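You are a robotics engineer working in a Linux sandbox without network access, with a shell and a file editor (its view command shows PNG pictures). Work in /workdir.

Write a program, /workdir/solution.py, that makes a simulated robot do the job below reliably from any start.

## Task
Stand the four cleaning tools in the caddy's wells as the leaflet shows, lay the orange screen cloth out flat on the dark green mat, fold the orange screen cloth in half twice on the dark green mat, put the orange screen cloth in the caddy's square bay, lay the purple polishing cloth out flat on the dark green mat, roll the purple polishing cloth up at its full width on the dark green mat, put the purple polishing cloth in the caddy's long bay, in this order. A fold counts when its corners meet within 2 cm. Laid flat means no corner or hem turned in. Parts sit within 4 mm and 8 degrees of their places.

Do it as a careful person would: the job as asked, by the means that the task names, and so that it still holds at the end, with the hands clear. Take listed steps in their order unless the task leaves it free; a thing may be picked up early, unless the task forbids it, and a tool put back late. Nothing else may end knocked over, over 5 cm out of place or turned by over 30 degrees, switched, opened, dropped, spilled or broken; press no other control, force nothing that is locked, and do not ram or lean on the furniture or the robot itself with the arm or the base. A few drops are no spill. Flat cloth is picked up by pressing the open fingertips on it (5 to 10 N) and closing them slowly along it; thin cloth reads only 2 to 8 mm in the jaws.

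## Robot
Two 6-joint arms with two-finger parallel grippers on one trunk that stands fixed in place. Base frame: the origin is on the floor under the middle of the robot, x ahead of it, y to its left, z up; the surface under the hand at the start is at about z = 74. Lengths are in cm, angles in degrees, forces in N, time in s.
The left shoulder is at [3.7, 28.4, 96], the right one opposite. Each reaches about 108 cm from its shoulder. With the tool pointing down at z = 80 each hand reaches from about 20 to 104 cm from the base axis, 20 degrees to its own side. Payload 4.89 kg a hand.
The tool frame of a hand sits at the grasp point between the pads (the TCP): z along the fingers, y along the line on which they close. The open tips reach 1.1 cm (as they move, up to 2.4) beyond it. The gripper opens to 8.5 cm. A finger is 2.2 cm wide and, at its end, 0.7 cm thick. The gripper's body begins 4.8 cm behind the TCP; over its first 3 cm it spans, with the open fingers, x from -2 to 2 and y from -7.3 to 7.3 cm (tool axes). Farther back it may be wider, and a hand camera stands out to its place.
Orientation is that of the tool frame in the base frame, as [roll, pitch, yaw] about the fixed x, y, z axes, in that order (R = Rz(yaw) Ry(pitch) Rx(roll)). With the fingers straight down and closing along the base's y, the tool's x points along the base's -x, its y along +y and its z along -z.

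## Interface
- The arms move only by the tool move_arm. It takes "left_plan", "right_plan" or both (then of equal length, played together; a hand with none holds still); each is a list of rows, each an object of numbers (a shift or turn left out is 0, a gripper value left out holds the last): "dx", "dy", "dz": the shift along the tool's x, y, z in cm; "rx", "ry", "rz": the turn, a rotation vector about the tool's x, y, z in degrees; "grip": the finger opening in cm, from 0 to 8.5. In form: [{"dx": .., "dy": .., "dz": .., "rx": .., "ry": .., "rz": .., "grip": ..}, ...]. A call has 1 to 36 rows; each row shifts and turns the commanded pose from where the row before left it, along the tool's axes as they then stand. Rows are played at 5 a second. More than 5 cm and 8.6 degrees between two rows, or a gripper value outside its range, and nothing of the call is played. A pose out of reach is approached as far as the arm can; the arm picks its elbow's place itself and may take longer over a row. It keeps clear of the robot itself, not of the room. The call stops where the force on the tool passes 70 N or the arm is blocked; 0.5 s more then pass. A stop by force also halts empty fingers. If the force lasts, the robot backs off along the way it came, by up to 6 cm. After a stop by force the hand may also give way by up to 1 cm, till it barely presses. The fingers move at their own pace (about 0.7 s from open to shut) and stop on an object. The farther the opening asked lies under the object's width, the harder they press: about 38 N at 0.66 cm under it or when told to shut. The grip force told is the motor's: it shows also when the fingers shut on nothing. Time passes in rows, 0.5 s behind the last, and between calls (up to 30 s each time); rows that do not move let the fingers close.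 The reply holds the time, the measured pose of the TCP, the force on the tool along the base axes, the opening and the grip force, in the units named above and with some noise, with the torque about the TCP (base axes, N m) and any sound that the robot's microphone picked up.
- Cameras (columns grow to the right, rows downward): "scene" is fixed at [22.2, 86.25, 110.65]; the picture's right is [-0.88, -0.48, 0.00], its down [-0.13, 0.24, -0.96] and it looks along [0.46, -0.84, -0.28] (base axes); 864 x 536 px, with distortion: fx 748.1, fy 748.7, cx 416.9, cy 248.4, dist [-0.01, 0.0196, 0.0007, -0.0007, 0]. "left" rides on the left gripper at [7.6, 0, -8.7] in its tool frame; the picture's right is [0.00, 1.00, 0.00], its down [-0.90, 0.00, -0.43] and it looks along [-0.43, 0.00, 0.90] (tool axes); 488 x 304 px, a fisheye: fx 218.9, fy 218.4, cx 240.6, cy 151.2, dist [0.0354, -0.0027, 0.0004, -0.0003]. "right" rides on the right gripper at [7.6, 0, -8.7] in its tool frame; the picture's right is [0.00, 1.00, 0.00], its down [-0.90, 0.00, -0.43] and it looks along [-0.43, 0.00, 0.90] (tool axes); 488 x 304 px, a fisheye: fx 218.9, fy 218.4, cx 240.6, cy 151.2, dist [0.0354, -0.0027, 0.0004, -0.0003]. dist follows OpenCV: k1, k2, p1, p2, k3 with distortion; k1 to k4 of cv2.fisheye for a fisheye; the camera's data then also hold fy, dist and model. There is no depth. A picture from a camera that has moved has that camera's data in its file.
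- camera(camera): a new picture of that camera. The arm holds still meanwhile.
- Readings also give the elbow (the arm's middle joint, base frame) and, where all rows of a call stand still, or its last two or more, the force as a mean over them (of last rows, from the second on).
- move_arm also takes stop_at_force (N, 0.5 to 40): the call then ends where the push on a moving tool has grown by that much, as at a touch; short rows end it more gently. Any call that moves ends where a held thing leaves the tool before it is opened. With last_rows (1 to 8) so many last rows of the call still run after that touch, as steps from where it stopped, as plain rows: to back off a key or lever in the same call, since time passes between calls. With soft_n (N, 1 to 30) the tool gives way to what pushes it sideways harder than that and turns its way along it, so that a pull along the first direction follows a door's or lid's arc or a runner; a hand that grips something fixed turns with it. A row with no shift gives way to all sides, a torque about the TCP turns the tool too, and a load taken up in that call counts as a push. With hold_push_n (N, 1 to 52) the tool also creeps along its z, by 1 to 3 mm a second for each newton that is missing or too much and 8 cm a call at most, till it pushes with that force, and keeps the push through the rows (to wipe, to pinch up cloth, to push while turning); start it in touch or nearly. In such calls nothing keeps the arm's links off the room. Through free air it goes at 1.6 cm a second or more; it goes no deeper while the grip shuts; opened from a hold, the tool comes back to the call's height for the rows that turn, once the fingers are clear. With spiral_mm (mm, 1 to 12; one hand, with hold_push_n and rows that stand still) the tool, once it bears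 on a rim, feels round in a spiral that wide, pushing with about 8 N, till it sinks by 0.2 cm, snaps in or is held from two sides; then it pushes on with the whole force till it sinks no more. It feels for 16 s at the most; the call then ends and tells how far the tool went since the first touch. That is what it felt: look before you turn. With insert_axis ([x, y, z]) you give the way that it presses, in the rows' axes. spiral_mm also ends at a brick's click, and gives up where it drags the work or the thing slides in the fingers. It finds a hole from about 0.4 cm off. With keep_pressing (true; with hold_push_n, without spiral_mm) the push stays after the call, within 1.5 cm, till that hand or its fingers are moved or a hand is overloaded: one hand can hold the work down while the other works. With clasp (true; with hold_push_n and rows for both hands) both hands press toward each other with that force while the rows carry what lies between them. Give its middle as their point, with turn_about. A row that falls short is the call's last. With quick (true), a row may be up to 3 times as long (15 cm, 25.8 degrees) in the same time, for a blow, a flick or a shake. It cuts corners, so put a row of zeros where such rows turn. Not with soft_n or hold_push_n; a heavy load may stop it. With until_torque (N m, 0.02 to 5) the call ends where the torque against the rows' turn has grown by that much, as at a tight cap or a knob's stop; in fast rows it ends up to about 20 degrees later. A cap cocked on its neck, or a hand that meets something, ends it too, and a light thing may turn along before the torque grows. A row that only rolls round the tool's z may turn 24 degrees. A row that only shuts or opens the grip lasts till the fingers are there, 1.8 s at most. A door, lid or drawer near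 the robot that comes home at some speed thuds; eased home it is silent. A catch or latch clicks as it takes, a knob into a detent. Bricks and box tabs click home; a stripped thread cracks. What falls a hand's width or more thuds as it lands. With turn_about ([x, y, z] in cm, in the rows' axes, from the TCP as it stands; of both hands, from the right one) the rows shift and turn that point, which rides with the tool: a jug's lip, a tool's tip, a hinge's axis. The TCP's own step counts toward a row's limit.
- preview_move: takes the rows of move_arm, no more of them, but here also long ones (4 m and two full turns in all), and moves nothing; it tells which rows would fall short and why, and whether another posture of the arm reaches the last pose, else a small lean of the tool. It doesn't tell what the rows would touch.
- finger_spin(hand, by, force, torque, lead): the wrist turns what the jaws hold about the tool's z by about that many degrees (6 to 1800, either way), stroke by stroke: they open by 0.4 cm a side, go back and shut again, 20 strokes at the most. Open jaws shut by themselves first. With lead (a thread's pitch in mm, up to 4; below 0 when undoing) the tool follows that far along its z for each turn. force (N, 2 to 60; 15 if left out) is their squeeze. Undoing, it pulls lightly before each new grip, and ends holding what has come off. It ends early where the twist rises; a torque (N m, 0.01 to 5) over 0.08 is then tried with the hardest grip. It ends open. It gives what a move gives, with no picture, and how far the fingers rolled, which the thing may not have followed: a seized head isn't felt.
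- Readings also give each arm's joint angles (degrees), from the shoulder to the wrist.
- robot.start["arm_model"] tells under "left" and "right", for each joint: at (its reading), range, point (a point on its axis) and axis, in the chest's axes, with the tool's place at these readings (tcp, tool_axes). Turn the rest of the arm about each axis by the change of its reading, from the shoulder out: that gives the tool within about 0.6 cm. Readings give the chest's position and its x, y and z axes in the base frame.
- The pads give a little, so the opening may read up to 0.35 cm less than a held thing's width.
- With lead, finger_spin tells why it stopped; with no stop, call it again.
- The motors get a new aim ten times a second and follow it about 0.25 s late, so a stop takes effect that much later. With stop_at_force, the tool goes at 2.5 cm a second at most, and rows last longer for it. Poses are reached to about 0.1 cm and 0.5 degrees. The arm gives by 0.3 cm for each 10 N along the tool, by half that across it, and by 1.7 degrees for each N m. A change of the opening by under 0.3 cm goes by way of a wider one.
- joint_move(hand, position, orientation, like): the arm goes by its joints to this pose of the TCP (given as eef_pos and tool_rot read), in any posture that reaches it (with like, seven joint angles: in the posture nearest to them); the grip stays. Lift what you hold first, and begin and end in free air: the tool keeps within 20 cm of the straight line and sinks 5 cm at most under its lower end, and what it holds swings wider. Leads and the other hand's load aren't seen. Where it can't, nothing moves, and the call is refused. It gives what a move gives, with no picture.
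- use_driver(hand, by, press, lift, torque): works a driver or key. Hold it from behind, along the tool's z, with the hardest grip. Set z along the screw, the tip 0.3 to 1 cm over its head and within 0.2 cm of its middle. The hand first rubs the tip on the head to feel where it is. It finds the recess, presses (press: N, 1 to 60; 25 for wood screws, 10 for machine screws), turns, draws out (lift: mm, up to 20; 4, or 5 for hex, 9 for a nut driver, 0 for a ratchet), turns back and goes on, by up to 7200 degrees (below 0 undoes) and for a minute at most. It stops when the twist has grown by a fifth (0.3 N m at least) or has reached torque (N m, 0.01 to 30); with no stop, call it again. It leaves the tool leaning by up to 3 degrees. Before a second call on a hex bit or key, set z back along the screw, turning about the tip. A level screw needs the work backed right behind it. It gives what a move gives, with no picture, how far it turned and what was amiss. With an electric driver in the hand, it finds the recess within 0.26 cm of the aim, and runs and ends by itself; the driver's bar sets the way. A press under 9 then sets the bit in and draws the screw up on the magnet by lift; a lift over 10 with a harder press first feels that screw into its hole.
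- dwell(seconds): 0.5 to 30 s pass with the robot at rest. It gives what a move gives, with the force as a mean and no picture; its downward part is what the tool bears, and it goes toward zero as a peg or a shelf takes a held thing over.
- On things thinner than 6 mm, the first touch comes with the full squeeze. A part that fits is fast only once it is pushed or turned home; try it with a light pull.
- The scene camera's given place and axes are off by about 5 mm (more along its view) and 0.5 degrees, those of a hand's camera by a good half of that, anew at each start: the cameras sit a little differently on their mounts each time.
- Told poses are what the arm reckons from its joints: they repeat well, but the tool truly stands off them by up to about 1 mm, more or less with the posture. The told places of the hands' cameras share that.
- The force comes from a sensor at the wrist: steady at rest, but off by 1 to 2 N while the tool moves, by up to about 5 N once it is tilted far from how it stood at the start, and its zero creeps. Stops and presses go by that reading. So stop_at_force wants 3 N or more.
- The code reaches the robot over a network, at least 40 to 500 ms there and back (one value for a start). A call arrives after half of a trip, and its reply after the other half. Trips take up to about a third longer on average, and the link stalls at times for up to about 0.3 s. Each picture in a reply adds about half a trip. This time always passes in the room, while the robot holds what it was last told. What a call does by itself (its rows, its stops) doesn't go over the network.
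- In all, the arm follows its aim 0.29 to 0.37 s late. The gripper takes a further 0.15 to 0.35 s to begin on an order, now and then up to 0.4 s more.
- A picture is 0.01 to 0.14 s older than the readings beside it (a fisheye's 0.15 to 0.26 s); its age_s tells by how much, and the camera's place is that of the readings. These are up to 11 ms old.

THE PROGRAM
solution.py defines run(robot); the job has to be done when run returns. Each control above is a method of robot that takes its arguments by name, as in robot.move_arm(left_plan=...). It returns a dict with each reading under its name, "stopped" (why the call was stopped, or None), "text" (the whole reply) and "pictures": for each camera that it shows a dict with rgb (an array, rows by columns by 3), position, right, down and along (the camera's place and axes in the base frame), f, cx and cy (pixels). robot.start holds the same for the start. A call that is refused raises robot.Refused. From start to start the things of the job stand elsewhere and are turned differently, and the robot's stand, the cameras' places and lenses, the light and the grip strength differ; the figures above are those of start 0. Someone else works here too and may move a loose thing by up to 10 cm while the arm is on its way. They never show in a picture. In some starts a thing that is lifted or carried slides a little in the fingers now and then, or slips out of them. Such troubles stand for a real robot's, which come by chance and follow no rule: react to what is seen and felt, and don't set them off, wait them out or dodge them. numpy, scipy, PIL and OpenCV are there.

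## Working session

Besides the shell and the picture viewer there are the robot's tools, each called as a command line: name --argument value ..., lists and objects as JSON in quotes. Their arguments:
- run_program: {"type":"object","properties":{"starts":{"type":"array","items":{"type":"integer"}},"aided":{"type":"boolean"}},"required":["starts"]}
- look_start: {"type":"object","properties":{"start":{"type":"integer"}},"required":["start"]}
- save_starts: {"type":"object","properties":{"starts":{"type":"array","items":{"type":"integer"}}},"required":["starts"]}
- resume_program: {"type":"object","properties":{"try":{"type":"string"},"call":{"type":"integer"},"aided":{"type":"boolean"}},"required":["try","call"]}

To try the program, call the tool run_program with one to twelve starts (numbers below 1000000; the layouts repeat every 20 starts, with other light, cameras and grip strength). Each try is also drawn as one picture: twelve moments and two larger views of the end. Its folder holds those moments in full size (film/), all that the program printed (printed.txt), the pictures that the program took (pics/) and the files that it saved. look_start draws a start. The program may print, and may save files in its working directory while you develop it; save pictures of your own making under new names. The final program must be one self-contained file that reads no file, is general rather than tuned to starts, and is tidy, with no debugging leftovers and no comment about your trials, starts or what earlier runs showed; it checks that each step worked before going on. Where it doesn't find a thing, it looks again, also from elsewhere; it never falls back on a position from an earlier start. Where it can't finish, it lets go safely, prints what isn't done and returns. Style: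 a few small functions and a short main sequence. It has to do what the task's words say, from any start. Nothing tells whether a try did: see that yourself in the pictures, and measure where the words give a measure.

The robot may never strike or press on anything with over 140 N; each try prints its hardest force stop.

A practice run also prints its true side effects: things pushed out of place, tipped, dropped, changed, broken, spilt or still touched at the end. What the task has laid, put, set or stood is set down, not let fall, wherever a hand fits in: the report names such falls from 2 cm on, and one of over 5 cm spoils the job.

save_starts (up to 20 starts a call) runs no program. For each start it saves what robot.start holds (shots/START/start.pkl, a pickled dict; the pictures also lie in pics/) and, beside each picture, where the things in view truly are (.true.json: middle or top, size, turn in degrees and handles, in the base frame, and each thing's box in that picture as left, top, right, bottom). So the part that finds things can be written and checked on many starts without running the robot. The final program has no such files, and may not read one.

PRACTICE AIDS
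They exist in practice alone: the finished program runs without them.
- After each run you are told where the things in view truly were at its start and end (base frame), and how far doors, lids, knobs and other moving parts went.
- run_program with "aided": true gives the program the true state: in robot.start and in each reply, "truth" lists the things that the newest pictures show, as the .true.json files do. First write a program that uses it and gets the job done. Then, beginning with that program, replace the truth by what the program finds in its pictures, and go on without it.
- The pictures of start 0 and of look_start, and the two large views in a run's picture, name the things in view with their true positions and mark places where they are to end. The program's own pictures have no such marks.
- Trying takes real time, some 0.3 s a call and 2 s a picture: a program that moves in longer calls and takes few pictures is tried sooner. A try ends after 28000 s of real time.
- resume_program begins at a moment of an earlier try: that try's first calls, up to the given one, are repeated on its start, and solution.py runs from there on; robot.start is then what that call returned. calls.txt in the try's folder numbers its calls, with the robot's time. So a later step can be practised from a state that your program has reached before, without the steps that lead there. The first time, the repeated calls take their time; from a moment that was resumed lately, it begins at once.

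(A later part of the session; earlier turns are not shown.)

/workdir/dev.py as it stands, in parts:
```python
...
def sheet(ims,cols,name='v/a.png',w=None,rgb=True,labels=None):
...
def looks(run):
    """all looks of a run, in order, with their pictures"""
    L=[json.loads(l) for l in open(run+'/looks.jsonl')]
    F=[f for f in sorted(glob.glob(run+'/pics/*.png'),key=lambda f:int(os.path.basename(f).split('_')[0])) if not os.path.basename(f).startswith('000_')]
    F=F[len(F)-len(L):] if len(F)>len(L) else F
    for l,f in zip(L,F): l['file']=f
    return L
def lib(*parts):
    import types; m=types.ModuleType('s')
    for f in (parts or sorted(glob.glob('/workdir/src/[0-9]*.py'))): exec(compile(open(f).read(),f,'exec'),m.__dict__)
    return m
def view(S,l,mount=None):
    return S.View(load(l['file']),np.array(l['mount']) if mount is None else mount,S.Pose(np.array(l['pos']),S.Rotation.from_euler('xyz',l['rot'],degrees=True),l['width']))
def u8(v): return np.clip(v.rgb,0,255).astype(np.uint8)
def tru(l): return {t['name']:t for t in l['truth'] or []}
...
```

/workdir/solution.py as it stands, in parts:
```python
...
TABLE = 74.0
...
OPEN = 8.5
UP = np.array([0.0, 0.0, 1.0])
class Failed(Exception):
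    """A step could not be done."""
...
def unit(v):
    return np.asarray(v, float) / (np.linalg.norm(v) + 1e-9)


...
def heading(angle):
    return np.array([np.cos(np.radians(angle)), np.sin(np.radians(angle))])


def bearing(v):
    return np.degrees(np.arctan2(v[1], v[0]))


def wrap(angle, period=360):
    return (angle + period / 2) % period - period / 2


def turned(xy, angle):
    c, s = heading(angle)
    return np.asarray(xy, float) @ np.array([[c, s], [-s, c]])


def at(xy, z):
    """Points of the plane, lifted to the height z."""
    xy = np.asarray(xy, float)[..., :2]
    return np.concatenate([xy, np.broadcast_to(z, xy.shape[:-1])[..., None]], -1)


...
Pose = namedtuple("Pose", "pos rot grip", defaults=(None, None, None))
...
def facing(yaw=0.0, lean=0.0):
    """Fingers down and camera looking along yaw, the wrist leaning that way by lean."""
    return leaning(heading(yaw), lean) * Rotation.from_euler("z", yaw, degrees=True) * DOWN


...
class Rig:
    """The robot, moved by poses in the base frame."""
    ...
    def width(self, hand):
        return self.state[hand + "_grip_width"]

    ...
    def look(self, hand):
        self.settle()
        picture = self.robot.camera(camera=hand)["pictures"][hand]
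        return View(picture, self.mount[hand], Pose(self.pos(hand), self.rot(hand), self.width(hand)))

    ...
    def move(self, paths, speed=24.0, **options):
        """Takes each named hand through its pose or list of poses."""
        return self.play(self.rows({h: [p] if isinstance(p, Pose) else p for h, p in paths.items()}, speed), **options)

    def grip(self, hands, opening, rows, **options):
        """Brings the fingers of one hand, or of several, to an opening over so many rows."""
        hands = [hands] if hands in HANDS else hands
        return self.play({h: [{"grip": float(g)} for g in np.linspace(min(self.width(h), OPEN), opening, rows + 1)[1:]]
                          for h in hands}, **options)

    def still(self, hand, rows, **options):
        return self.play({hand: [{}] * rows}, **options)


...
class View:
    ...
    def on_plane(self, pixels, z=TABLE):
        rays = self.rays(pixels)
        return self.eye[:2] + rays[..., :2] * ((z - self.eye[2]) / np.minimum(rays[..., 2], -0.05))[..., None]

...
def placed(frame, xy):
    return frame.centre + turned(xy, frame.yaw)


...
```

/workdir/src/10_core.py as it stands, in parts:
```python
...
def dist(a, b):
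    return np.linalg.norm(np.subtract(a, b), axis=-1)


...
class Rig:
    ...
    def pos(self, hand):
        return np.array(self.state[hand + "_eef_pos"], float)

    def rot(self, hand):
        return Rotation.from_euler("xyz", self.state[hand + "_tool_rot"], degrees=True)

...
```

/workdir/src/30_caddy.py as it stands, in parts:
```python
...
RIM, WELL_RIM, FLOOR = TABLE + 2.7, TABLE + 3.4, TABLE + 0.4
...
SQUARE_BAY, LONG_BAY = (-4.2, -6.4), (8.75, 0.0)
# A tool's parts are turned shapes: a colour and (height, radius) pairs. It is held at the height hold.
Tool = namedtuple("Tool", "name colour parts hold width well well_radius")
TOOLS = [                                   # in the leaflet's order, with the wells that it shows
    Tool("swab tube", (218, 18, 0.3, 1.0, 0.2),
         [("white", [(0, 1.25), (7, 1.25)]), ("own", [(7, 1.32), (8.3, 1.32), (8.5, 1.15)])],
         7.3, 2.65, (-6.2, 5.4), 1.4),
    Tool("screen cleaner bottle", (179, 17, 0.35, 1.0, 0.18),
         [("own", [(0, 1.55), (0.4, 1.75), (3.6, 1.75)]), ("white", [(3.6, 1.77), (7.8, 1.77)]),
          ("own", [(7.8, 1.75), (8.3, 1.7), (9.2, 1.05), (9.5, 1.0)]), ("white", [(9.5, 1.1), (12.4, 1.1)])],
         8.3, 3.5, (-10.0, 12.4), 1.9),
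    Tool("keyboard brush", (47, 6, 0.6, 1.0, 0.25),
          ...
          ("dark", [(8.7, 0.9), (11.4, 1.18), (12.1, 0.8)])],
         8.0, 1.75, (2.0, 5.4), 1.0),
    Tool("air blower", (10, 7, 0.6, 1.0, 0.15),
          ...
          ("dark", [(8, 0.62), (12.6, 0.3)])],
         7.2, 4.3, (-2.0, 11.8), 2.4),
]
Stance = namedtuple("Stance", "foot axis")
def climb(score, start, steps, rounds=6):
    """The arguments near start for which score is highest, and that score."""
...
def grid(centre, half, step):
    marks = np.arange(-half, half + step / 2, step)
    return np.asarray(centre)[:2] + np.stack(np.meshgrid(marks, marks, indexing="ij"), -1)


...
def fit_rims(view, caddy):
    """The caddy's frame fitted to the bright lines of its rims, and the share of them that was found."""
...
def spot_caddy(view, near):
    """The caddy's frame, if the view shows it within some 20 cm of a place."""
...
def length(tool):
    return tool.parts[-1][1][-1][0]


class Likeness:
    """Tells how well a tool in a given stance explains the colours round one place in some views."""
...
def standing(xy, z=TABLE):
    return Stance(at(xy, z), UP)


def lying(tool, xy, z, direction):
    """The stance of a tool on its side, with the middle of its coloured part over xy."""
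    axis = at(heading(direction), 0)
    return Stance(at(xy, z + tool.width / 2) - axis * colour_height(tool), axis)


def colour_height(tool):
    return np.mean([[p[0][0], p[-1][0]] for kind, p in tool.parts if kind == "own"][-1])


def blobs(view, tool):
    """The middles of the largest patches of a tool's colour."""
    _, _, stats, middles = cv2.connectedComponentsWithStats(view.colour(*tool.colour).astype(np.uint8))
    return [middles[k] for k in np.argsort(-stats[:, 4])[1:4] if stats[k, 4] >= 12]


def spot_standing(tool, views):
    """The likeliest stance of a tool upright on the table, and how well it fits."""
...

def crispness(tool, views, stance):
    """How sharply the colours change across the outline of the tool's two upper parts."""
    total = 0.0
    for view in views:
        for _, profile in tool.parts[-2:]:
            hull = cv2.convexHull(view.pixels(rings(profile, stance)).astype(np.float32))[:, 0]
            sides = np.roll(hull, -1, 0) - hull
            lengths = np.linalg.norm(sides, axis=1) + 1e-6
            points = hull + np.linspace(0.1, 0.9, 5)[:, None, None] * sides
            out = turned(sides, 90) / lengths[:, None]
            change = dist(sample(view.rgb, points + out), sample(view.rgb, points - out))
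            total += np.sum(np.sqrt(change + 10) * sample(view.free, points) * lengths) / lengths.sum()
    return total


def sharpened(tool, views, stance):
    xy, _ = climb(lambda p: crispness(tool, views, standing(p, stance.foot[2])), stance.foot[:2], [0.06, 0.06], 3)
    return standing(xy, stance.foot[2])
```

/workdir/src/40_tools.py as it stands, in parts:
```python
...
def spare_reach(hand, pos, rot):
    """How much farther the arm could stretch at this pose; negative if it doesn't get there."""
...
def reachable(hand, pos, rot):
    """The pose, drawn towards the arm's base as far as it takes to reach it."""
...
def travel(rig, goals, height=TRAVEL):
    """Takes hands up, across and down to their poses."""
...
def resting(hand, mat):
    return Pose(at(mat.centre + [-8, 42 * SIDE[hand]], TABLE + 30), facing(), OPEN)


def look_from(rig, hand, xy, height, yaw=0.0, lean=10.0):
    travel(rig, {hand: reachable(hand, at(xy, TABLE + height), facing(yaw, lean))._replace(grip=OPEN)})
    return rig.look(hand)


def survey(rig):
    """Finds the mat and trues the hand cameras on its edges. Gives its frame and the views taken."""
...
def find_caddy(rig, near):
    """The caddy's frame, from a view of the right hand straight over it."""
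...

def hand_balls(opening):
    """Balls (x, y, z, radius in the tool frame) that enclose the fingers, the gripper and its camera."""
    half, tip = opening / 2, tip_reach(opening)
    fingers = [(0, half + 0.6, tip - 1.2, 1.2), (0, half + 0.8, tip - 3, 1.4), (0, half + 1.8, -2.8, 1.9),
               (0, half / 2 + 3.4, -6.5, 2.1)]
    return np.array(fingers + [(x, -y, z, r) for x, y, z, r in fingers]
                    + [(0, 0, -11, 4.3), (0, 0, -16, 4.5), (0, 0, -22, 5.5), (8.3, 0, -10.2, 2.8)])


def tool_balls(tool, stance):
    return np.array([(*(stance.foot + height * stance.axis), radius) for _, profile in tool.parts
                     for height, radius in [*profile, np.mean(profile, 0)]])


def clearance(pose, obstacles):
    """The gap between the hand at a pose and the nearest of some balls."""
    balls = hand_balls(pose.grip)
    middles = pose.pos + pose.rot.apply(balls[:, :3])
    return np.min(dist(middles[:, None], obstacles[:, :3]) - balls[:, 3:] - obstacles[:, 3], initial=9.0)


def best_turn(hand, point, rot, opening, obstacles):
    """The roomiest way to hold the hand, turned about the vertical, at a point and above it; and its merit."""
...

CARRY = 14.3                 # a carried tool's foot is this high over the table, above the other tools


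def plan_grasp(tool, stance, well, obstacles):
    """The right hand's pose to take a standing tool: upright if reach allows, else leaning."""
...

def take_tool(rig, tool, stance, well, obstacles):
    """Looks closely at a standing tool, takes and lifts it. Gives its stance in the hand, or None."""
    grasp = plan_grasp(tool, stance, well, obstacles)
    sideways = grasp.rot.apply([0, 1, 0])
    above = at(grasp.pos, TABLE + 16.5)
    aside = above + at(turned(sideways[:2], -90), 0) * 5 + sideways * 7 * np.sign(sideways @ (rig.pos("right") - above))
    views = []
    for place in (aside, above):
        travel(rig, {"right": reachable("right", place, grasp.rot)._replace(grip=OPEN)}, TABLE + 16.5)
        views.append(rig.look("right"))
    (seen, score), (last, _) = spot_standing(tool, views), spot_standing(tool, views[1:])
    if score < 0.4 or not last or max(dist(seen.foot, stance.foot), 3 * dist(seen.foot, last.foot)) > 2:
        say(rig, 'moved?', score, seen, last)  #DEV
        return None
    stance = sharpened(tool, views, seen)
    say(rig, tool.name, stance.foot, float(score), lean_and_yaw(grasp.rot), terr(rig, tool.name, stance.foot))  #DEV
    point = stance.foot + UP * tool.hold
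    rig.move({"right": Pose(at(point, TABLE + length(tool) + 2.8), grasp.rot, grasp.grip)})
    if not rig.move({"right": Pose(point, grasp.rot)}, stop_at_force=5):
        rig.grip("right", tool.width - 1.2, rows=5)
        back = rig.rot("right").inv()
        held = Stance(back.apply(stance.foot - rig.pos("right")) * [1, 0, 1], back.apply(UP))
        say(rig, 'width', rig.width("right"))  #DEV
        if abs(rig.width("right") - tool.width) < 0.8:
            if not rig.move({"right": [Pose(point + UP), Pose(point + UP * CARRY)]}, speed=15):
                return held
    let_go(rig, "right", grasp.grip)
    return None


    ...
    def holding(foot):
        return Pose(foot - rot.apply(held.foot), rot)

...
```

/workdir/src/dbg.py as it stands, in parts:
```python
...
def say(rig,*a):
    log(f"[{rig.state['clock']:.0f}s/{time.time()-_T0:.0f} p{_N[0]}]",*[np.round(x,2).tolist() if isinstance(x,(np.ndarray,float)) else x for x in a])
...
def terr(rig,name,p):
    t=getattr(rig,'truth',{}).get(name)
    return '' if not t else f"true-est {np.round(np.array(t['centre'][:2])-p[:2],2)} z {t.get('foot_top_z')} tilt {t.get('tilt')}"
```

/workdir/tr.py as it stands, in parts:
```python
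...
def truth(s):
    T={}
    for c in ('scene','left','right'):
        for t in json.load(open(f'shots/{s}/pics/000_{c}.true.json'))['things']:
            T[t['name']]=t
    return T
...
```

```bash
cd /workdir; for s in 0 2 3 5 7 11; do echo == $s; tail -n +2 runs/005_start$s/log.txt | cut -c1-190 | sed 's/, /,/g'; done
```

```text
== 0
[40s/43 p13] swab tube [59.66,-15.49,74.0] 0.83 [0.0,0.0,0.0,0.0] true-est [-0.06  0.09] z [74.0,82.5] tilt 0
[48s/48 p13] width 2.62
[57s/58 p15] caddy [68.2,-45.16] 47.99 [0.03,0.0] 0.95 [0.2,-0.3,-0.0,-0.0] in hand true-est [-0.14 -0.05] z [79.4,87.9] tilt 0
[62s/61 p15] down [0.06,0.04,0.0] [0.0,0.3,1.0]
[69s/67 p16] seated 0.78 true-est [-0.04  0.05] z [74.4,82.9] tilt 0
[77s/74 p18] screen cleaner bottle [75.09,1.52,74.0] 0.75 [0.0,0.0,0.0,0.0] true-est [-0.09  0.08] z [74.0,86.4] tilt 0
[86s/79 p18] width 3.57
[96s/90 p20] caddy [68.2,-45.16] 47.95 [0.05,0.07] 0.7 [-0.2,0.3,0.0,0.0] in hand true-est [ 0.01 -0.02] z [79.3,91.7] tilt 0
[100s/94 p20] down [0.01,0.04,0.27] [0.7,0.2,0.5]
[107s/99 p21] seated 0.3 true-est [0.01 0.08] z [74.4,86.8] tilt 0
[114s/106 p23] again Stance(foot=array([ 52.13718836,-44.85519696, 74.        ]),axis=array([0.,0.,1.])) 0.4597819
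[122s/113 p25] screen cleaner bottle [52.43,-44.34,74.0] 0.65 [0.0,0.0,0.0,0.0] true-est [-0.13  0.14] z [74.4,86.8] tilt 0
[131s/118 p25] width 3.57
[140s/128 p27] caddy [68.19,-45.14] 47.98 [0.06,0.01] 0.7 [0.3,-0.2,0.0,0.2] in hand true-est [-0.19 -0.03] z [79.9,92.3] tilt 0
[144s/132 p27] down [0.06,0.05,-0.34] [-0.2,-0.1,-0.6]
[151s/138 p28] seated 0.28 true-est [-0.09  0.07] z [74.4,86.8] tilt 0
[158s/144 p30] again Stance(foot=array([ 52.08581423,-44.85557449, 74.        ]),axis=array([0.,0.,1.])) 0.44811165
[166s/152 p32] screen cleaner bottle [52.36,-44.31,74.0] 0.63 [0.0,0.0,0.0,0.0] true-est [-0.16  0.11] z [74.4,86.8] tilt 0
[175s/159 p32] width 3.57
[184s/170 p34] caddy [68.2,-45.18] 47.99 [0.03,0.05] 0.7 [-0.3,0.1,0.0,0.0] in hand true-est [-0.09  0.01] z [79.9,92.3] tilt 1
[188s/173 p34] down [-0.01,0.03,-0.25] [0.1,0.4,-0.5]
[195s/180 p35] seated 0.29 true-est [-0.09  0.11] z [74.4,86.8] tilt 0
[203s/189 p37] again Stance(foot=array([ 52.04595284,-44.85376405, 74.        ]),axis=array([0.,0.,1.])) 0.45149758
[210s/197 p39] keyboard brush [66.82,-21.57,74.0] 0.83 [0.0,0.0,0.0,0.0] true-est [-0.12  0.17] z [74.0,86.1] tilt 0
[218s/203 p39] width 2.27
[227s/215 p41] caddy [68.19,-45.18] 48.0 [-0.0,0.04] 0.76 [-0.2,-0.1,-0.0,-0.3] in hand true-est [-0.22  0.08] z [79.4,91.5] tilt 1
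[231s/220 p41] down [0.07,-0.01,0.01] [-0.2,0.8,1.0]
[238s/227 p42] seated 0.12 true-est [-0.02  0.18] z [74.4,86.5] tilt 0
[246s/234 p44] again Stance(foot=array([ 65.77219975,-40.68978173, 74.        ]),axis=array([0.,0.,1.])) 0.57204276
[254s/241 p46] keyboard brush [65.66,-40.01,74.0] 0.56 [0.0,0.0,0.0,0.0] true-est [-0.16  0.11] z [74.4,86.5] tilt 0
[262s/246 p46] width 2.48
[271s/256 p48] caddy [68.21,-45.16] 47.98 [-0.02,0.03] 0.73 [-0.1,-0.2,-0.0,-0.0] in hand true-est [-0.13  0.06] z [75.5,87.6] tilt 1
[273s/258 p48] down [0.02,-0.05,3.95] [-0.1,0.4,1.3]
   TXT 290.2 the right tool went since the first touch: [-0.12,-0.04,-0.33]
[290s/274 p48] spiral [-0.13,-0.05,3.6] [-0.04,-0.42,7.63]
[298s/279 p49] seated 0.15 true-est [-0.03  0.16] z [74.4,86.5] tilt 0
[306s/285 p51] again Stance(foot=array([ 65.79328744,-40.47917627, 74.        ]),axis=array([0.,0.,1.])) 0.56891227
[314s/291 p53] keyboard brush [65.7,-40.08,74.0] 0.57 [0.0,0.0,0.0,0.0] true-est [-0.2   0.18] z [74.4,86.5] tilt 0
[322s/296 p53] width 2.42
[330s/305 p55] caddy [68.19,-45.15] 48.0 [0.02,0.02] 0.77 [0.1,0.1,0.0,0.3] in hand true-est [-0.11  0.05] z [79.8,91.9] tilt 0
[334s/309 p55] down [0.03,-0.01,-0.31] [0.3,0.4,0.4]
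[341s/314 p56] seated 0.14 true-est [-0.11  0.15] z [74.4,86.5] tilt 0
[349s/320 p58] again Stance(foot=array([ 65.67627613,-40.6292313 , 74.        ]),axis=array([0.,0.,1.])) 0.56645125
[356s/325 p60] air blower [75.73,-7.48,74.0] 0.92 [0.0,0.0,0.0,0.0] true-est [-0.13  0.08] z [74.0,86.6] tilt 0
[373s/335 p62] again Stance(foot=array([75.86496646,-7.49173514,74.        ]),axis=array([0.,0.,1.])) 0.858464
[381s/341 p64] air blower [75.73,-7.48,74.0] 0.91 [0.0,0.0,0.0,0.0] true-est [-0.13  0.08] z [74.0,86.6] tilt 0
[398s/352 p66] again Stance(foot=array([75.82140408,-7.45809611,74.        ]),axis=array([0.,0.,1.])) 0.85781723
[405s/357 p68] air blower [75.73,-7.49,74.0] 0.92 [0.0,0.0,0.0,0.0] true-est [-0.13  0.09] z [74.0,86.6] tilt 0
[422s/369 p70] again Stance(foot=array([75.80430345,-7.39670308,74.        ]),axis=array([0.,0.,1.])) 0.85867465
[422s/369 p70] done
== 2
[34s/39 p13] swab tube [74.77,-35.25,74.0] 0.75 [0.0,0.0,0.0,0.0] true-est [0.13 0.05] z [74.0,82.5] tilt 0
[40s/44 p13] width 2.59
[48s/53 p15] caddy [73.28,-53.84] -82.89 [-0.01,0.08] 0.63 [0.1,-0.2,-0.0,-0.2] in hand true-est [0.23 0.02] z [79.4,87.9] tilt 0
[52s/57 p15] down [-0.03,-0.02,0.02] [0.1,0.1,1.4]
[57s/61 p16] seated 0.79 true-est [0.13 0.02] z [74.4,82.9] tilt 0
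[64s/68 p18] screen cleaner bottle [55.91,-11.05,74.0] 0.63 [0.0,0.0,0.0,0.0] true-est [0.19 0.05] z [74.0,86.4] tilt 0
[72s/73 p18] width 3.57
[83s/84 p20] caddy [73.3,-53.82] -82.93 [0.07,0.1] 0.68 [-0.4,-0.2,0.0,-0.1] in hand true-est [0.13 0.07] z [79.3,91.7] tilt 0
[85s/87 p20] down [0.08,-0.04,2.81] [0.4,-0.3,-1.1]
   TXT 103.8 the right tool went since the first touch: [0.01,-0.03,0.0]
[104s/107 p20] spiral [0.05,-0.09,0.0] [-0.29,-0.32,6.44]
[111s/113 p21] seated 0.05 true-est [0.23 0.07] z [74.4,86.8] tilt 0
[118s/120 p23] again Stance(foot=array([ 84.78455353,-42.74249037, 74.        ]),axis=array([0.,0.,1.])) 0.37968695
[124s/126 p25] keyboard brush [62.16,-25.34,74.0] 0.85 [0.0,0.0,0.0,0.0] true-est [0.14 0.04] z [74.0,86.1] tilt 0
[132s/130 p25] width 2.24
[140s/141 p27] caddy [73.25,-53.54] -83.2 [0.02,-0.05] 0.69 [-0.0,-0.2,0.0,0.0] in hand true-est [0.25 0.09] z [79.4,91.5] tilt 1
[143s/145 p27] down [-0.01,-0.03,0.01] [0.2,-0.2,1.8]
[150s/150 p28] seated 0.51 true-est [ 0.15 -0.01] z [74.4,86.5] tilt 0
[156s/156 p30] air blower [74.96,-11.69,74.0] 0.91 [0.0,0.0,0.0,0.0] true-est [0.14 0.09] z [74.0,86.6] tilt 0
[171s/169 p32] again Stance(foot=array([ 75.03671238,-11.5995868 , 74.        ]),axis=array([0.,0.,1.])) 0.84923637
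[178s/176 p34] air blower [74.97,-11.67,74.0] 0.92 [0.0,0.0,0.0,0.0] true-est [0.13 0.07] z [74.0,86.6] tilt 0
[193s/190 p36] again Stance(foot=array([ 75.03915536,-11.56704187, 74.        ]),axis=array([0.,0.,1.])) 0.8506381
[199s/199 p38] air blower [74.98,-11.7,74.0] 0.92 [0.0,0.0,0.0,0.0] true-est [0.12 0.1 ] z [74.0,86.6] tilt 0
[214s/213 p40] again Stance(foot=array([ 75.04019531,-11.59418219, 74.        ]),axis=array([0.,0.,1.])) 0.84973073
[214s/213 p40] done
== 3
[39s/43 p13] swab tube [56.27,-8.78,74.0] 0.86 [0.0,0.0,0.0,0.0] true-est [-0.07  0.08] z [74.0,82.5] tilt 0
[46s/48 p13] width 2.61
[56s/59 p15] caddy [64.98,-50.55] -10.42 [0.13,0.05] 0.53 [0.1,-0.2,-0.0,0.2] in hand true-est [-0.06  0.02] z [79.4,87.9] tilt 0
[60s/63 p15] down [0.02,0.0,0.26] [0.3,0.0,1.4]
[66s/68 p16] seated 0.75 true-est [0.04 0.02] z [74.4,82.9] tilt 0
[73s/75 p18] screen cleaner bottle [44.21,-15.23,74.0] 0.63 [0.0,0.0,0.0,0.0] true-est [-0.01  0.03] z [74.0,86.4] tilt 0
[82s/80 p18] width 3.56
   STOP 83.7 stopped in row 6 (right hand): the held thing left the tool; the commanded pose is now the measured one
[94s/91 p20] again Stance(foot=array([ 44.18254851,-15.09017876, 74.        ]),axis=array([0.,0.,1.])) 0.370348
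[102s/97 p22] keyboard brush [63.95,-26.78,74.0] 0.82 [0.0,0.0,0.0,0.0] true-est [-0.15  0.08] z [74.0,86.1] tilt 0
[110s/102 p22] width 2.24
[120s/113 p24] caddy [65.01,-50.52] -10.41 [-0.04,0.02] 0.75 [-0.2,-0.1,0.0,0.2] in hand true-est [-0.16 -0.03] z [79.4,91.5] tilt 0
[124s/116 p24] down [-0.0,-0.02,1.06] [0.2,-0.1,-0.5]
   TXT 142.2 the right tool went since the first touch: [-0.26,0.06,0.22]
[142s/138 p24] spiral [-0.25,0.02,0.24] [0.52,0.14,7.85]
[149s/146 p25] seated 0.41 true-est [-0.36  0.07] z [74.4,86.5] tilt 0
[157s/152 p27] air blower [60.29,-18.93,74.0] 0.9 [0.0,0.0,0.0,0.0] true-est [-0.09  0.03] z [74.0,86.6] tilt 0
[173s/168 p29] again Stance(foot=array([ 60.32254794,-18.83516604, 74.        ]),axis=array([0.,0.,1.])) 0.8342397
[180s/174 p31] air blower [60.34,-18.9,74.0] 0.9 [0.0,0.0,0.0,0.0] true-est [-0.14 -0.  ] z [74.0,86.6] tilt 0
[196s/193 p33] again Stance(foot=array([ 60.31332954,-18.82155721, 74.        ]),axis=array([0.,0.,1.])) 0.8263576
[203s/202 p35] air blower [60.35,-18.88,74.0] 0.9 [0.0,0.0,0.0,0.0] true-est [-0.15 -0.02] z [74.0,86.6] tilt 0
[219s/217 p37] again Stance(foot=array([ 60.30108423,-18.81596232, 74.        ]),axis=array([0.,0.,1.])) 0.8324101
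[219s/217 p37] done
== 5
[38s/42 p13] swab tube [74.59,-9.81,74.0] 0.84 [0.0,0.0,0.0,0.0] true-est [0.11 0.01] z [74.0,82.5] tilt 0
[45s/47 p13] width 2.59
[54s/58 p15] caddy [81.41,-47.07] -173.57 [0.06,0.02] 0.97 [0.2,-0.0,0.0,-0.1] in hand true-est [ 0.12 -0.06] z [79.4,87.9] tilt 0
[58s/61 p15] down [0.03,0.04,0.0] [0.0,-0.5,1.3]
[65s/67 p16] seated 0.78 true-est [ 0.12 -0.06] z [74.4,82.9] tilt 0
[73s/73 p18] screen cleaner bottle [97.2,1.06,74.0] 0.68 [0.0,-36.0,0.0,0.0] true-est [ 0.1  -0.06] z [74.0,86.4] tilt 0
[81s/79 p18] width 3.55
[92s/91 p20] caddy [81.35,-46.98] -173.48 [-0.06,-0.0] 0.68 [-12.19,-33.87,-0.0,-20.2] in hand true-est [ 0.11 -0.23] z [79.4,91.8] tilt 0
[96s/94 p20] down [0.11,-0.0,-0.01] [-1.0,1.0,1.7]
[104s/100 p21] seated 0.22 true-est [ 0.21 -0.13] z [74.4,86.8] tilt 0
[111s/106 p23] again Stance(foot=array([ 93.0301998 ,-59.12199617, 74.        ]),axis=array([0.,0.,1.])) 0.23704861
[118s/112 p25] keyboard brush [69.85,-23.95,74.0] 0.84 [0.0,0.0,0.0,0.0] true-est [0.05 0.05] z [74.0,86.1] tilt 0
[126s/118 p25] width 2.21
[134s/127 p27] caddy [81.41,-47.06] -173.54 [0.03,0.02] 0.96 [0.1,-0.1,-0.0,0.1] in hand true-est [-0.03 -0.04] z [79.4,91.5] tilt 0
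[138s/131 p27] down [0.07,-0.04,0.02] [-0.2,0.6,0.8]
[144s/136 p28] seated 0.49 true-est [ 0.07 -0.04] z [74.4,86.5] tilt 0
[152s/143 p30] air blower [88.5,-18.03,74.0] 0.87 [0.0,0.0,0.0,0.0] true-est [0.1  0.03] z [74.0,86.6] tilt 0
[167s/155 p32] again Stance(foot=array([ 88.56537082,-18.04510514, 74.        ]),axis=array([0.,0.,1.])) 0.7842381
[174s/162 p34] air blower [88.48,-18.01,74.0] 0.87 [0.0,0.0,0.0,0.0] true-est [0.12 0.01] z [74.0,86.6] tilt 0
[190s/176 p36] again Stance(foot=array([ 88.5004553 ,-18.06090304, 74.        ]),axis=array([0.,0.,1.])) 0.7854951
[198s/184 p38] air blower [88.52,-18.04,74.0] 0.87 [0.0,0.0,0.0,0.0] true-est [0.08 0.04] z [74.0,86.6] tilt 0
[215s/202 p40] again Stance(foot=array([ 88.56911856,-18.07076054, 74.        ]),axis=array([0.,0.,1.])) 0.77741915
[215s/202 p40] done
== 7
[38s/43 p13] swab tube [62.96,6.75,74.0] 0.86 [0.0,0.0,0.0,0.0] true-est [-0.06 -0.15] z [74.0,82.5] tilt 0
[45s/48 p13] width 2.65
[54s/58 p15] caddy [61.07,-35.26] -108.96 [0.06,0.02] 0.93 [-0.0,-0.1,-0.0,-0.1] in hand true-est [-0.09 -0.05] z [79.3,87.9] tilt 0
[58s/61 p15] down [0.01,-0.08,-0.0] [0.4,0.0,1.2]
[65s/67 p16] seated 0.8 true-est [-0.09 -0.15] z [74.4,82.9] tilt 0
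[72s/72 p18] screen cleaner bottle [41.56,-13.72,74.0] 0.55 [0.0,0.0,0.0,0.0] true-est [-0.06 -0.08] z [74.0,86.4] tilt 0
[80s/78 p18] width 3.56
[89s/88 p20] caddy [61.08,-35.27] -108.95 [0.06,0.02] 0.78 [0.1,0.1,0.0,0.4] in hand true-est [-0.06 -0.06] z [79.5,91.9] tilt 0
[92s/90 p20] down [0.01,0.01,2.8] [0.2,0.4,-1.1]
   TXT 111.0 the right tool went since the first touch: [-0.2,0.04,-0.01]
[111s/111 p20] spiral [-0.22,0.03,-0.03] [0.6,-0.64,6.43]
[118s/117 p21] seated 0.45 true-est [-0.16  0.04] z [74.4,86.8] tilt 0
[125s/123 p23] keyboard brush [56.07,-8.29,74.0] 0.64 [0.0,0.0,0.0,0.0] true-est [-0.17 -0.11] z [74.0,86.1] tilt 0
[134s/129 p23] width 2.29
[142s/140 p25] caddy [61.02,-35.1] -108.98 [0.02,-0.0] 0.95 [0.0,0.0,-0.0,-0.1] in hand true-est [-0.18 -0.05] z [79.4,91.5] tilt 0
[146s/144 p25] down [0.05,-0.03,0.01] [0.0,0.0,0.9]
[152s/148 p26] seated 0.51 true-est [-0.08 -0.05] z [74.4,86.5] tilt 0
[161s/156 p28] air blower [75.6,14.4,74.0] 0.87 [0.0,-12.0,0.0,0.0] true-est [-0.1 -0.1] z [74.0,86.6] tilt 0
[178s/172 p30] again Stance(foot=array([75.99084614,14.62308746,74.        ]),axis=array([0.,0.,1.])) 0.80250794
[186s/179 p32] air blower [75.63,14.42,74.0] 0.88 [0.0,-12.0,0.0,0.0] true-est [-0.13 -0.12] z [74.0,86.6] tilt 0
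[203s/196 p34] again Stance(foot=array([76.00670759,14.67481866,74.        ]),axis=array([0.,0.,1.])) 0.7988713
[210s/204 p36] air blower [75.62,14.39,74.0] 0.87 [0.0,-12.0,0.0,0.0] true-est [-0.12 -0.09] z [74.0,86.6] tilt 0
[227s/219 p38] again Stance(foot=array([75.99071647,14.73660967,74.        ]),axis=array([0.,0.,1.])) 0.8005312
[227s/219 p38] done
== 11
[18s/21 p10] Frame(centre=array([74.84835038, 6.90392428]),yaw=np.float64(-0.01771712817527651)) [0.01,0.03,-0.46,-0.14,0.06,0.13] [0.25,0.05,-0.29,0.15,0.13,0.47]
[36s/38 p13] swab tube [76.34,-4.12,74.0] 0.86 [0.0,0.0,0.0,0.0] true-est [ 0.06 -0.08] z [74.0,82.5] tilt 0
[42s/43 p13] width 2.61
[51s/54 p15] caddy [78.82,-40.91] -126.72 [0.05,0.01] 0.85 [0.1,-0.4,-0.0,0.4] in hand true-est [0.05 0.07] z [79.4,88.0] tilt 0
[54s/57 p15] down [0.05,-0.09,-0.01] [0.3,-1.4,1.2]
[61s/63 p16] seated 0.78 true-est [ 0.05 -0.03] z [74.4,82.9] tilt 0
[67s/69 p18] screen cleaner bottle [85.89,-13.62,74.0] 0.59 [0.0,-12.0,0.0,0.0] true-est [ 0.01 -0.08] z [74.0,86.4] tilt 0
[75s/74 p18] width 3.6
[84s/83 p20] caddy [78.84,-40.94] -126.72 [-0.08,-0.06] 0.77 [0.18,-12.1,0.0,-0.1] in hand true-est [-0.06  0.14] z [79.3,91.7] tilt 0
[87s/87 p20] down [-0.03,-0.03,0.0] [0.0,-1.4,-0.2]
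[94s/92 p21] seated 0.41 true-est [-0.06  0.04] z [74.4,86.8] tilt 0
[100s/98 p23] keyboard brush [69.8,-14.7,74.0] 0.61 [0.0,0.0,0.0,0.0] true-est [ 0.  -0.1] z [74.0,86.1] tilt 0
[108s/104 p23] width 2.31
[116s/113 p25] caddy [78.82,-40.92] -126.67 [0.04,-0.02] 0.82 [-0.1,0.2,0.0,0.0] in hand true-est [0.04 0.05] z [79.4,91.5] tilt 1
[119s/117 p25] down [-0.06,-0.08,1.74] [0.9,-1.4,-0.1]
   TXT 137.3 the right tool went since the first touch: [-0.18,0.13,0.15]
[137s/137 p25] spiral [-0.2,0.07,0.15] [0.25,-0.73,7.71]
[143s/143 p26] seated 0.59 true-est [-0.16  0.15] z [74.4,86.5] tilt 0
[150s/150 p28] air blower [85.26,8.23,74.0] 0.91 [6.0,-10.39,-0.0,30.0] true-est [ 0.04 -0.13] z [74.0,86.6] tilt 0
[166s/163 p30] again Stance(foot=array([85.38309781, 8.41058758,74.        ]),axis=array([0.,0.,1.])) 0.83734
[173s/169 p32] air blower [85.26,8.21,74.0] 0.9 [6.0,-10.39,-0.0,30.0] true-est [ 0.04 -0.11] z [74.0,86.6] tilt 0
[188s/185 p34] again Stance(foot=array([85.47305632, 8.45010847,74.        ]),axis=array([0.,0.,1.])) 0.8370365
[195s/192 p36] air blower [85.29,8.21,74.0] 0.9 [6.0,-10.39,-0.0,30.0] true-est [ 0.01 -0.11] z [74.0,86.6] tilt 0
[211s/211 p38] again Stance(foot=array([85.46150239, 8.43112196,74.        ]),axis=array([0.,0.,1.])) 0.83635503
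[211s/211 p38] done
```

```bash
cd /workdir; cat > t1.py <<'E'
from dev import *
S=lib(); ims=[]
for s in (0,2,3,5,7,11):
    L=looks(f'runs/005_start{s}'); o=[]
    for l in L:
        if l['by'][0]!='insert_tool': continue
        v=view(S,l); T=tru(l); pos,rot,_=v.hand_pose
        t=min([t for t in S.TOOLS if t.name in T],key=lambda t:S.dist(T[t.name]['centre'],pos))
        def st(p):
            ax=S.Rotation.from_rotvec(rot.apply([0,p[1],0]),degrees=True).apply(S.UP); return S.Stance(pos-ax*(t.hold+p[0]),ax)
        lk=S.Likeness(t,[v],pos-2*S.UP)
        s0=max(np.arange(0,6,.5),key=lambda a:lk(st([a,0])))
        p,sc=S.climb(lambda p:lk(st(p)),[s0,0],[.25,4],4)
        o.append(f"{t.name[:3]} {p[0]:.1f}/{pos[2]-t.hold-T[t.name]['foot_top_z'][0]:.1f} {p[1]:.0f} {sc:.2f}/{lk(st([0,0])):.2f}")
        if s==0 and l['n'] in (14,19,40,47): ims.append(u8(v))
    print(s,' | '.join(o))
sheet(ims,4)
E
python3 t1.py
```

```text
0 swa 0.2/0.0 0 0.74/0.72 | swa 0.1/0.1 14 0.73/0.70 | scr -0.3/-0.1 0 0.76/0.67 | scr -0.4/0.0 0 0.68/0.59 | scr -0.6/-0.4 0 0.77/0.63 | scr -0.6/-0.4 1 0.67/0.52 | scr -0.6/-0.4 0 0.77/0.58 | scr -0.6/-0.4 1 0.69/0.53 | key 0.2/0.1 -2 0.79/0.77 | key 0.1/0.0 0 0.81/0.80 | key 4.1/4.0 0 0.75/0.20 | key 5.1/4.0 -4 0.84/0.25 | key -0.3/-0.4 -1 0.78/0.71 | key -0.2/-0.3 -1 0.85/0.82
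2 swa 0.3/0.0 18 0.79/0.72 | swa 0.3/-0.0 18 0.79/0.72 | scr 0.0/0.2 1 0.73/0.72 | scr -0.0/0.1 2 0.76/0.73 | key 0.1/-0.0 -0 0.81/0.78 | key 0.1/0.0 -1 0.85/0.81
3 swa 0.2/-0.1 28 0.86/0.73 | swa 0.6/-0.1 -4 0.72/0.69 | key 0.0/0.0 -1 0.76/0.76 | key 0.2/0.0 0 0.84/0.81
5 swa 0.1/-0.0 15 0.80/0.74 | swa 0.1/-0.0 16 0.80/0.77 | scr -0.2/0.1 1 0.58/0.57 | scr -0.3/0.0 0 0.64/0.63 | key -0.0/-0.1 -0 0.77/0.77 | key 0.0/-0.0 0 0.80/0.80
7 swa 0.2/0.0 21 0.87/0.79 | swa 0.2/0.1 8 0.84/0.80 | scr -0.4/0.0 0 0.76/0.66 | scr -0.4/-0.0 0 0.78/0.68 | key -0.1/0.0 0 0.81/0.81 | key 0.2/0.0 -1 0.81/0.81
11 swa 0.2/-0.0 20 0.72/0.68 | swa 0.1/0.0 8 0.74/0.72 | scr -0.1/0.0 1 0.61/0.58 | scr -0.1/0.1 2 0.66/0.63 | key 0.2/-0.0 -0 0.71/0.70 | key 0.2/-0.1 0 0.78/0.76
```

View /workdir/v/a.png

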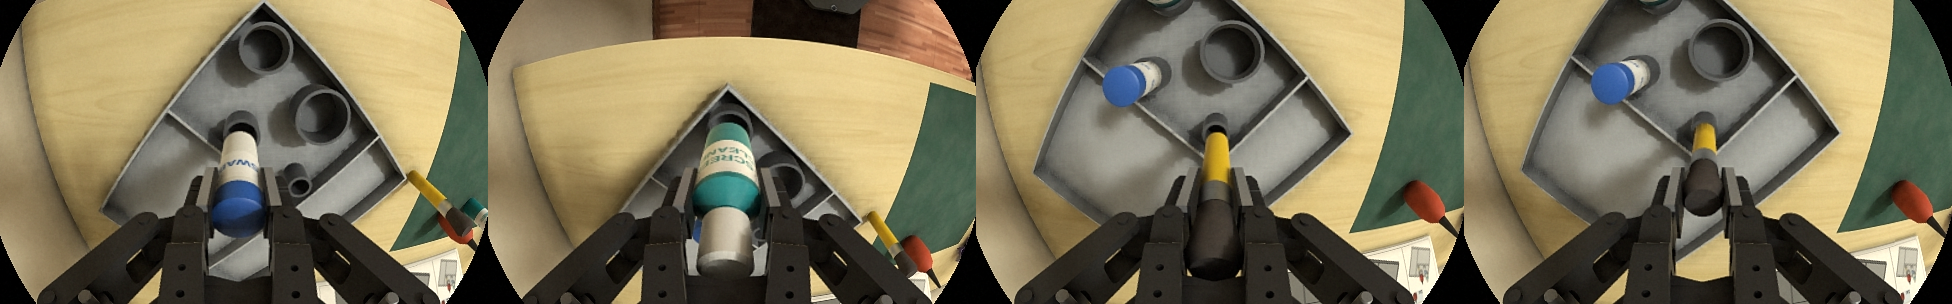

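```bash
cd /workdir; python3 - <<'E'
s=open('src/30_caddy.py').read()
s=s.replace("8.0, 1.75, (2.0, 5.4), 1.0)","10.8, 2.3, (2.0, 5.4))").replace("7.2, 4.3, (-2.0, 11.8), 2.4)","8.2, 3.9, (-2.0, 11.8))").replace(", (-6.2, 5.4), 1.4)",", (-6.2, 5.4))").replace(", (-10.0, 12.4), 1.9)",", (-10.0, 12.4))").replace(" well well_radius"," well")
a=s.index('def lying(');b=s.index('def colour_height')
s=s[:a]+'''def girth(tool):
    return max(radius for _, radius in tool.parts[0][1])


def lying(tool, xy, direction):
    """The stance of a tool on its side, with the middle of its coloured part over xy."""
    axis = at(heading(direction), 0)
    return Stance(at(xy, TABLE + girth(tool)) - axis * colour_height(tool), axis)


'''+s[b:]
a=s.index('def crispness')
s=s[:a]+'''def spot_lying(tool, views):
    """The likeliest stance of a tool on its side, and how well it fits."""
    fits = [(None, 0.0)]
    for xy in [view.on_plane(blob, TABLE + girth(tool)) for view in views[:3] for blob in blobs(view, tool)]:
        likeness = Likeness(tool, views[:3], at(xy, TABLE + 1))
        direction = max(range(0, 360, 20), key=lambda d: likeness(lying(tool, xy, d)))
        if likeness(lying(tool, xy, direction)) > 0.2:
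            best, score = climb(lambda p: likeness(lying(tool, p[:2], p[2])), [*xy, direction], [0.4, 0.4, 8], 4)
            fits.append((lying(tool, best[:2], best[2]), score))
    return max(fits, key=lambda fit: fit[1])


def spot_tool(tool, views):
    """A tool's stance, upright or fallen, or None."""
    stance, score = spot_standing(tool, views)
    if score < 0.7:
        stance, score = max((stance, score + 0.05), spot_lying(tool, views), key=lambda fit: fit[1])
    return stance if score > 0.4 else None


def above(tool, height):
    """The tool without what lies under a height."""
    kind, profile = tool.parts[0]
    cut = [(height, np.interp(height, *zip(*profile)))] + [ring for ring in profile if ring[0] > height]
    return tool._replace(parts=[(kind, cut), *tool.parts[1:]])


'''+s[a:]
s=s.replace("views[:3]","views")
open('src/30_caddy.py','w').write(s)

s=open('src/40_tools.py').read()
s=s.replace("CARRY = 14.3                 # a carried tool's foot is this high over the table, above the other tools\n\n\n","")
s=s.replace("def hand_balls","CARRY = 14.3                 # a carried tool's foot is this high over the table, above the other tools\n\n\ndef hand_balls")
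s=s[:s.index('def take_tool')]+'''def holding(held, rot, foot):
    """The hand's pose that brings the foot of the held tool to a point."""
    return Pose(foot - rot.apply(held.foot), rot)


def let_go(rig, hand, opening):
    rig.grip(hand, opening, rows=3)
    rig.move({hand: reachable(hand, at(rig.pos(hand), max(rig.pos(hand)[2], TABLE + 17)), rig.rot(hand))})


def lift_tool(rig, tool, stance, grasp):
    """Comes down on a tool, grips and lifts it. Gives its stance in the tool frame, or None."""
    over = grasp.pos + UP * (length(tool) + 2.8 - tool.hold if stance.axis[2] else 5)
    travel(rig, {"right": grasp._replace(pos=over)}, TABLE + 16.5)
    rig.move({"right": grasp}, stop_at_force=5)
    if dist(rig.pos("right"), grasp.pos) < 0.8:
        rig.grip("right", min(tool.width, 2 * girth(tool)) - 1.2, rows=4)
        back = rig.rot("right").inv()
        held = Stance(back.apply(stance.foot - rig.pos("right")) * [1, 0, 1], back.apply(stance.axis))
        say(rig, 'width', rig.width("right"))  #DEV
        if abs(rig.width("right") - tool.width) < 0.9:
            high = reachable("right", grasp.pos + UP * CARRY, grasp.rot)
            if not rig.move({"right": [Pose(grasp.pos + UP), high]}, speed=15):
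                return held
    let_go(rig, "right", grasp.grip)
    return None


def after_sliding(rig, view, tool, held):
    """The held tool's stance in the tool frame as the hand's camera shows it, or None if it is gone."""
    pos, rot = rig.pos("right"), rig.rot("right")
    likeness = Likeness(tool, [view], pos)
    score, slide = max((likeness(Stance(pos + rot.apply(held.foot - s * held.axis), rot.apply(held.axis))), s)
                       for s in np.arange(-1, 6, 0.2))
    say(rig, 'slide', float(slide), float(score)) if abs(slide) > 0.5 or score < 0.55 else 0  #DEV
    if score < 0.25:
        return None
    return held._replace(foot=held.foot - slide * held.axis) if slide > 0.7 else held


def take_tool(rig, tool, stance, well, obstacles):
    """Looks closely at a standing tool from two places and takes it, unless it has moved."""
    grasp = plan_grasp(tool, stance, well, obstacles)
    sideways = grasp.rot.apply([0, 1, 0])
    over = at(grasp.pos, TABLE + 16.5)
    aside = over + at(turned(sideways[:2], -90), 0) * 5 + sideways * np.copysign(7, sideways @ (rig.pos("right") - over))
    views = []
    for place in (aside, over):
        travel(rig, {"right": reachable("right", place, grasp.rot)._replace(grip=OPEN)}, TABLE + 16.5)
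        views.append(rig.look("right"))
    (seen, score), (last, _) = spot_standing(tool, views), spot_standing(tool, views[1:])
    if score < 0.35 or not last or max(dist(seen.foot, stance.foot), 3 * dist(seen.foot, last.foot)) > 2:
        say(rig, 'moved?', float(score), seen and seen.foot, last and last.foot)  #DEV
        return None
    stance = sharpened(tool, views, seen)
    say(rig, tool.name, float(score), terr(rig, tool.name, stance.foot))  #DEV
    return lift_tool(rig, tool, stance, grasp._replace(pos=stance.foot + UP * tool.hold))


def insert_tool(rig, tool, held, caddy, obstacles):
    """Carries the held tool to its well and lowers it in. Gives the caddy's frame as last seen."""
    for _ in range(4):
        seat = at(placed(caddy, tool.well), FLOOR + tool.hold)
        rot = best_turn("right", seat, rig.rot("right"), tool.width + 1.2, obstacles)[1].rot
        rot = Rotation.align_vectors([UP], [rot.apply(held.axis)])[0] * rot
        held = after_sliding(rig, rig.look("right"), tool, held)
        if not held or travel(rig, {"right": reachable("right", *holding(held, rot, at(caddy.centre, TABLE + CARRY))[:2])},
                              TABLE + CARRY - rot.apply(held.foot)[2]):
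            break
        view = rig.look("right")
        caddy, held = spot_caddy(view, caddy.centre) or caddy, after_sliding(rig, view, tool, held)
        well = placed(caddy, tool.well)
        if not held or rig.move({"right": [holding(held, rot, at(well, z)) for z in (TABLE + CARRY, WELL_RIM + 3)]}):
            break
        again, share = fit_rims(rig.look("right"), caddy)
        say(rig, 'over well', placed(again, tool.well) - well, float(share), terr(rig, tool.name, well))  #DEV
        if share > 0.4 and dist(placed(again, tool.well), well) < 0.4:
            mouth, bottom = (holding(held, rot, at(well, z)) for z in (WELL_RIM + 0.5, FLOOR - 0.5))
            rig.move({"right": [mouth, bottom]}, speed=2.2, stop_at_force=4)
            say(rig, 'down', rig.pos("right") - bottom.pos)  #DEV
            if rig.pos("right")[2] > bottom.pos[2] + 0.85 and rig.width("right") > tool.width - 0.9:
                rig.still("right", 3, hold_push_n=8, spiral_mm=4, insert_axis=rot.inv().apply(-UP).tolist())
                say(rig, 'spiral', rig.pos("right") - bottom.pos)  #DEV
            break
    else:
        set_tool_down(rig, tool, held, rig.rot("right"), standing(placed(caddy, SQUARE_BAY), FLOOR))
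    let_go(rig, "right", tool.width + 1.2)
    return caddy


def seated(rig, tool, caddy):
    """Looks whether a tool stands on the floor of its well. Gives that and the caddy's frame."""
    for yaw in (0, 60, -60):
        view = look_from(rig, "right", placed(caddy, tool.well) - heading(yaw) * 3, 19, yaw, 0)
        caddy = spot_caddy(view, caddy.centre) or caddy
        well = placed(caddy, tool.well)
        likeness = Likeness(above(tool, WELL_RIM - FLOOR), [view], at(well, FLOOR + 7))
        score, rise = max((likeness(standing(well, FLOOR + z)), z) for z in (0, 1.5, 3))
        say(rig, 'seated', float(score), rise, terr(rig, tool.name, well))  #DEV
        if score > 0.3 and rise == 0:
            return True, caddy
    return False, caddy


def set_tool_down(rig, tool, held, rot, stance):
    pose = holding(held, rot, stance.foot)
    if not travel(rig, {"right": Pose(pose.pos + UP * 3, rot)}):
        rig.move({"right": Pose(pose.pos - UP, rot)}, speed=2, stop_at_force=4)
    let_go(rig, "right", 2 * girth(tool) + 2.5)


def raise_fallen(rig, tool, stance, mat, obstacles):
    """Stands a fallen tool up on a free spot; if it lies badly for that, lays it down better first."""
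    spots = grid(mat.centre - [4, 4], 10, 2).reshape(-1, 2)
    spot = max(spots, key=lambda p: min(dist(p, obstacles[:, :2]).min(), 17) - dist(p, (6, -42)) / 20)
    direction, opening = bearing(stance.axis), 2 * girth(tool) + 2.6
    grasp = Pose(at(stance.foot + stance.axis * (5 if girth(tool) > 2 else 6.5), TABLE + 2.7), facing(direction, 45), opening)
    easy = min(spare_reach("right", grasp.pos + UP * rise, grasp.rot) for rise in (0, CARRY)) > 0
    if easy and abs(direction) < 150 and clearance(grasp, obstacles) > 0.5:
        rot, goal = best_turn("right", at(spot, TABLE + 7), facing(0, -45), opening, obstacles)[1].rot, standing(spot)
    else:
        grasp = Pose(at(stance.foot + stance.axis * 4.5, TABLE + 2.6), facing(wrap(direction, 180)), opening)
        rot, goal = facing(wrap(direction, 180) - direction - 115), lying(tool, spot, -115)
    say(rig, 'fallen', tool.name, stance.foot, float(direction), goal.axis, terr(rig, tool.name, stance.foot + stance.axis * length(tool) / 2))  #DEV
    held = lift_tool(rig, tool, stance, grasp)
    if held:
        set_tool_down(rig, tool, held, rot, goal)


def find_tool(rig, tool, mat, near):
    """A tool's stance, from pairs of views: round where it was, then over the rest of the table."""
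    for place in (near, *(mat.centre + shift for shift in ((0, -22), (0, -50), (0, 5), (18, -8)))):
        stance = None
        for _ in range(2):
            stance = spot_tool(tool, [look_from(rig, "right", place[:2] + [2, side], 22) for side in (-7, 7)])
            if not stance or dist(stance.foot[:2], place[:2]) < 13:
                break
            place = stance.foot
        if stance:
            return stance
    raise Failed(f"the {tool.name} was not found")


def stand_tools(rig, mat, caddy, views):
    """Stands each tool in its well, in the leaflet's order. Gives the caddy's frame."""
    stances = {tool.name: spot_tool(tool, views) or find_tool(rig, tool, mat, mat.centre) for tool in TOOLS}
    for tool in TOOLS:
        for _ in range(8):
            stance = stances[tool.name]
            obstacles = np.vstack([tool_balls(t, stances[t.name]) for t in TOOLS if t is not tool])
            if stance.axis[2] == 0:
                raise_fallen(rig, tool, stance, mat, obstacles)
            elif held := take_tool(rig, tool, stance, placed(caddy, tool.well), obstacles):
                done, caddy = seated(rig, tool, insert_tool(rig, tool, held, caddy, obstacles))
                if done:
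                    stances[tool.name] = standing(placed(caddy, tool.well), FLOOR)
                    break
            stances[tool.name] = find_tool(rig, tool, mat, rig.pos("right"))
        else:
            raise Failed(f"the {tool.name} does not stand in its well")
    return caddy


'''
open('src/40_tools.py','w').write(s)
E
cat > src/main_t.py <<'E'
def run(robot):
    rig=Rig(robot)
    mat,views=survey(rig); say(rig,mat)
    travel(rig, {"left": resting("left", mat)})
    caddy = find_caddy(rig, mat.centre + [3, -47])
    caddy=stand_tools(rig,mat,caddy,views); say(rig,'done')
    pickle.dump((rig.mount,tuple(mat),tuple(caddy)),open('state.pkl','wb'))
    travel(rig, {"right": resting("right", mat)})
    # cloth physics trial
    for name in ('orange screen cloth','purple polishing cloth'):
        rig.look('left'); t=rig.truth[name]
        look_from(rig,'left',np.array(t['centre'][:2])+[2,0],20); t=rig.truth[name]
        c=np.array(t['centre']); K=np.array(t['own_corners']); k=K[np.argmax(dist(K[:,:2],c[:2])-2*(K[:,2]-74)-np.maximum(0,K[:,0]-92))]
        d=unit(c[:2]-k[:2]); p=k[:2]+d*2.5
        rot=facing(wrap(bearing(d)+90,180))
        travel(rig,{'left':Pose(at(p,TABLE+5),rot,4)},TABLE+12)
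        rig.move({'left':Pose(at(p,TABLE+1.5),rot)},stop_at_force=5); say(rig,'touch',rig.pos('left'))
        rig.grip('left',0,8,hold_push_n=7); say(rig,'shut',rig.pos('left'),rig.width('left'))
        rig.look('left')
        rig.move({'left':[Pose(at(c-[3,0,0],TABLE+25)),Pose(at(mat.centre+[0,-8],TABLE+46),facing())],'right':[Pose(),Pose(at(mat.centre+[-5,-45],TABLE+35),facing(90,-45))]}); say(rig,'up',rig.width('left'))
        rig.look('right'); rig.look('scene'); say(rig,rig.truth[name]['own_corners'])
        rig.move({'left':[Pose(at(mat.centre+[0,-12],TABLE+38)),Pose(at(mat.centre+[0,10],TABLE+14)),Pose(at(mat.centre+[0,24],TABLE+3.5))]},speed=20)
        rig.grip('left',4,1); rig.move({'left':Pose(at(mat.centre+[0,26],TABLE+12))})
        look_from(rig,'left',mat.centre+[0,5],32); say(rig,rig.truth[name]['own_corners'],rig.truth[name]['lies_open'])
        if 'orange' in name:
            c=np.array(rig.truth[name]['centre'])
            travel(rig,{'left':resting('left',mat),'right':Pose(at(c,TABLE+5),facing(),5)})
            rig.move({'right':Pose(at(c,TABLE+1.5))},stop_at_force=5);rig.grip('right',0,8,hold_push_n=7); say(rig,'shut',rig.pos('right'),rig.width('right'))
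            travel(rig,{'right':Pose(at(placed(caddy,SQUARE_BAY),TABLE+8),facing())},TABLE+36); let_go(rig,'right',8.5)
E
cat src/[0-9]*.py src/dbg.py src/main_t.py > solution.py
```

```text
(no output)
```

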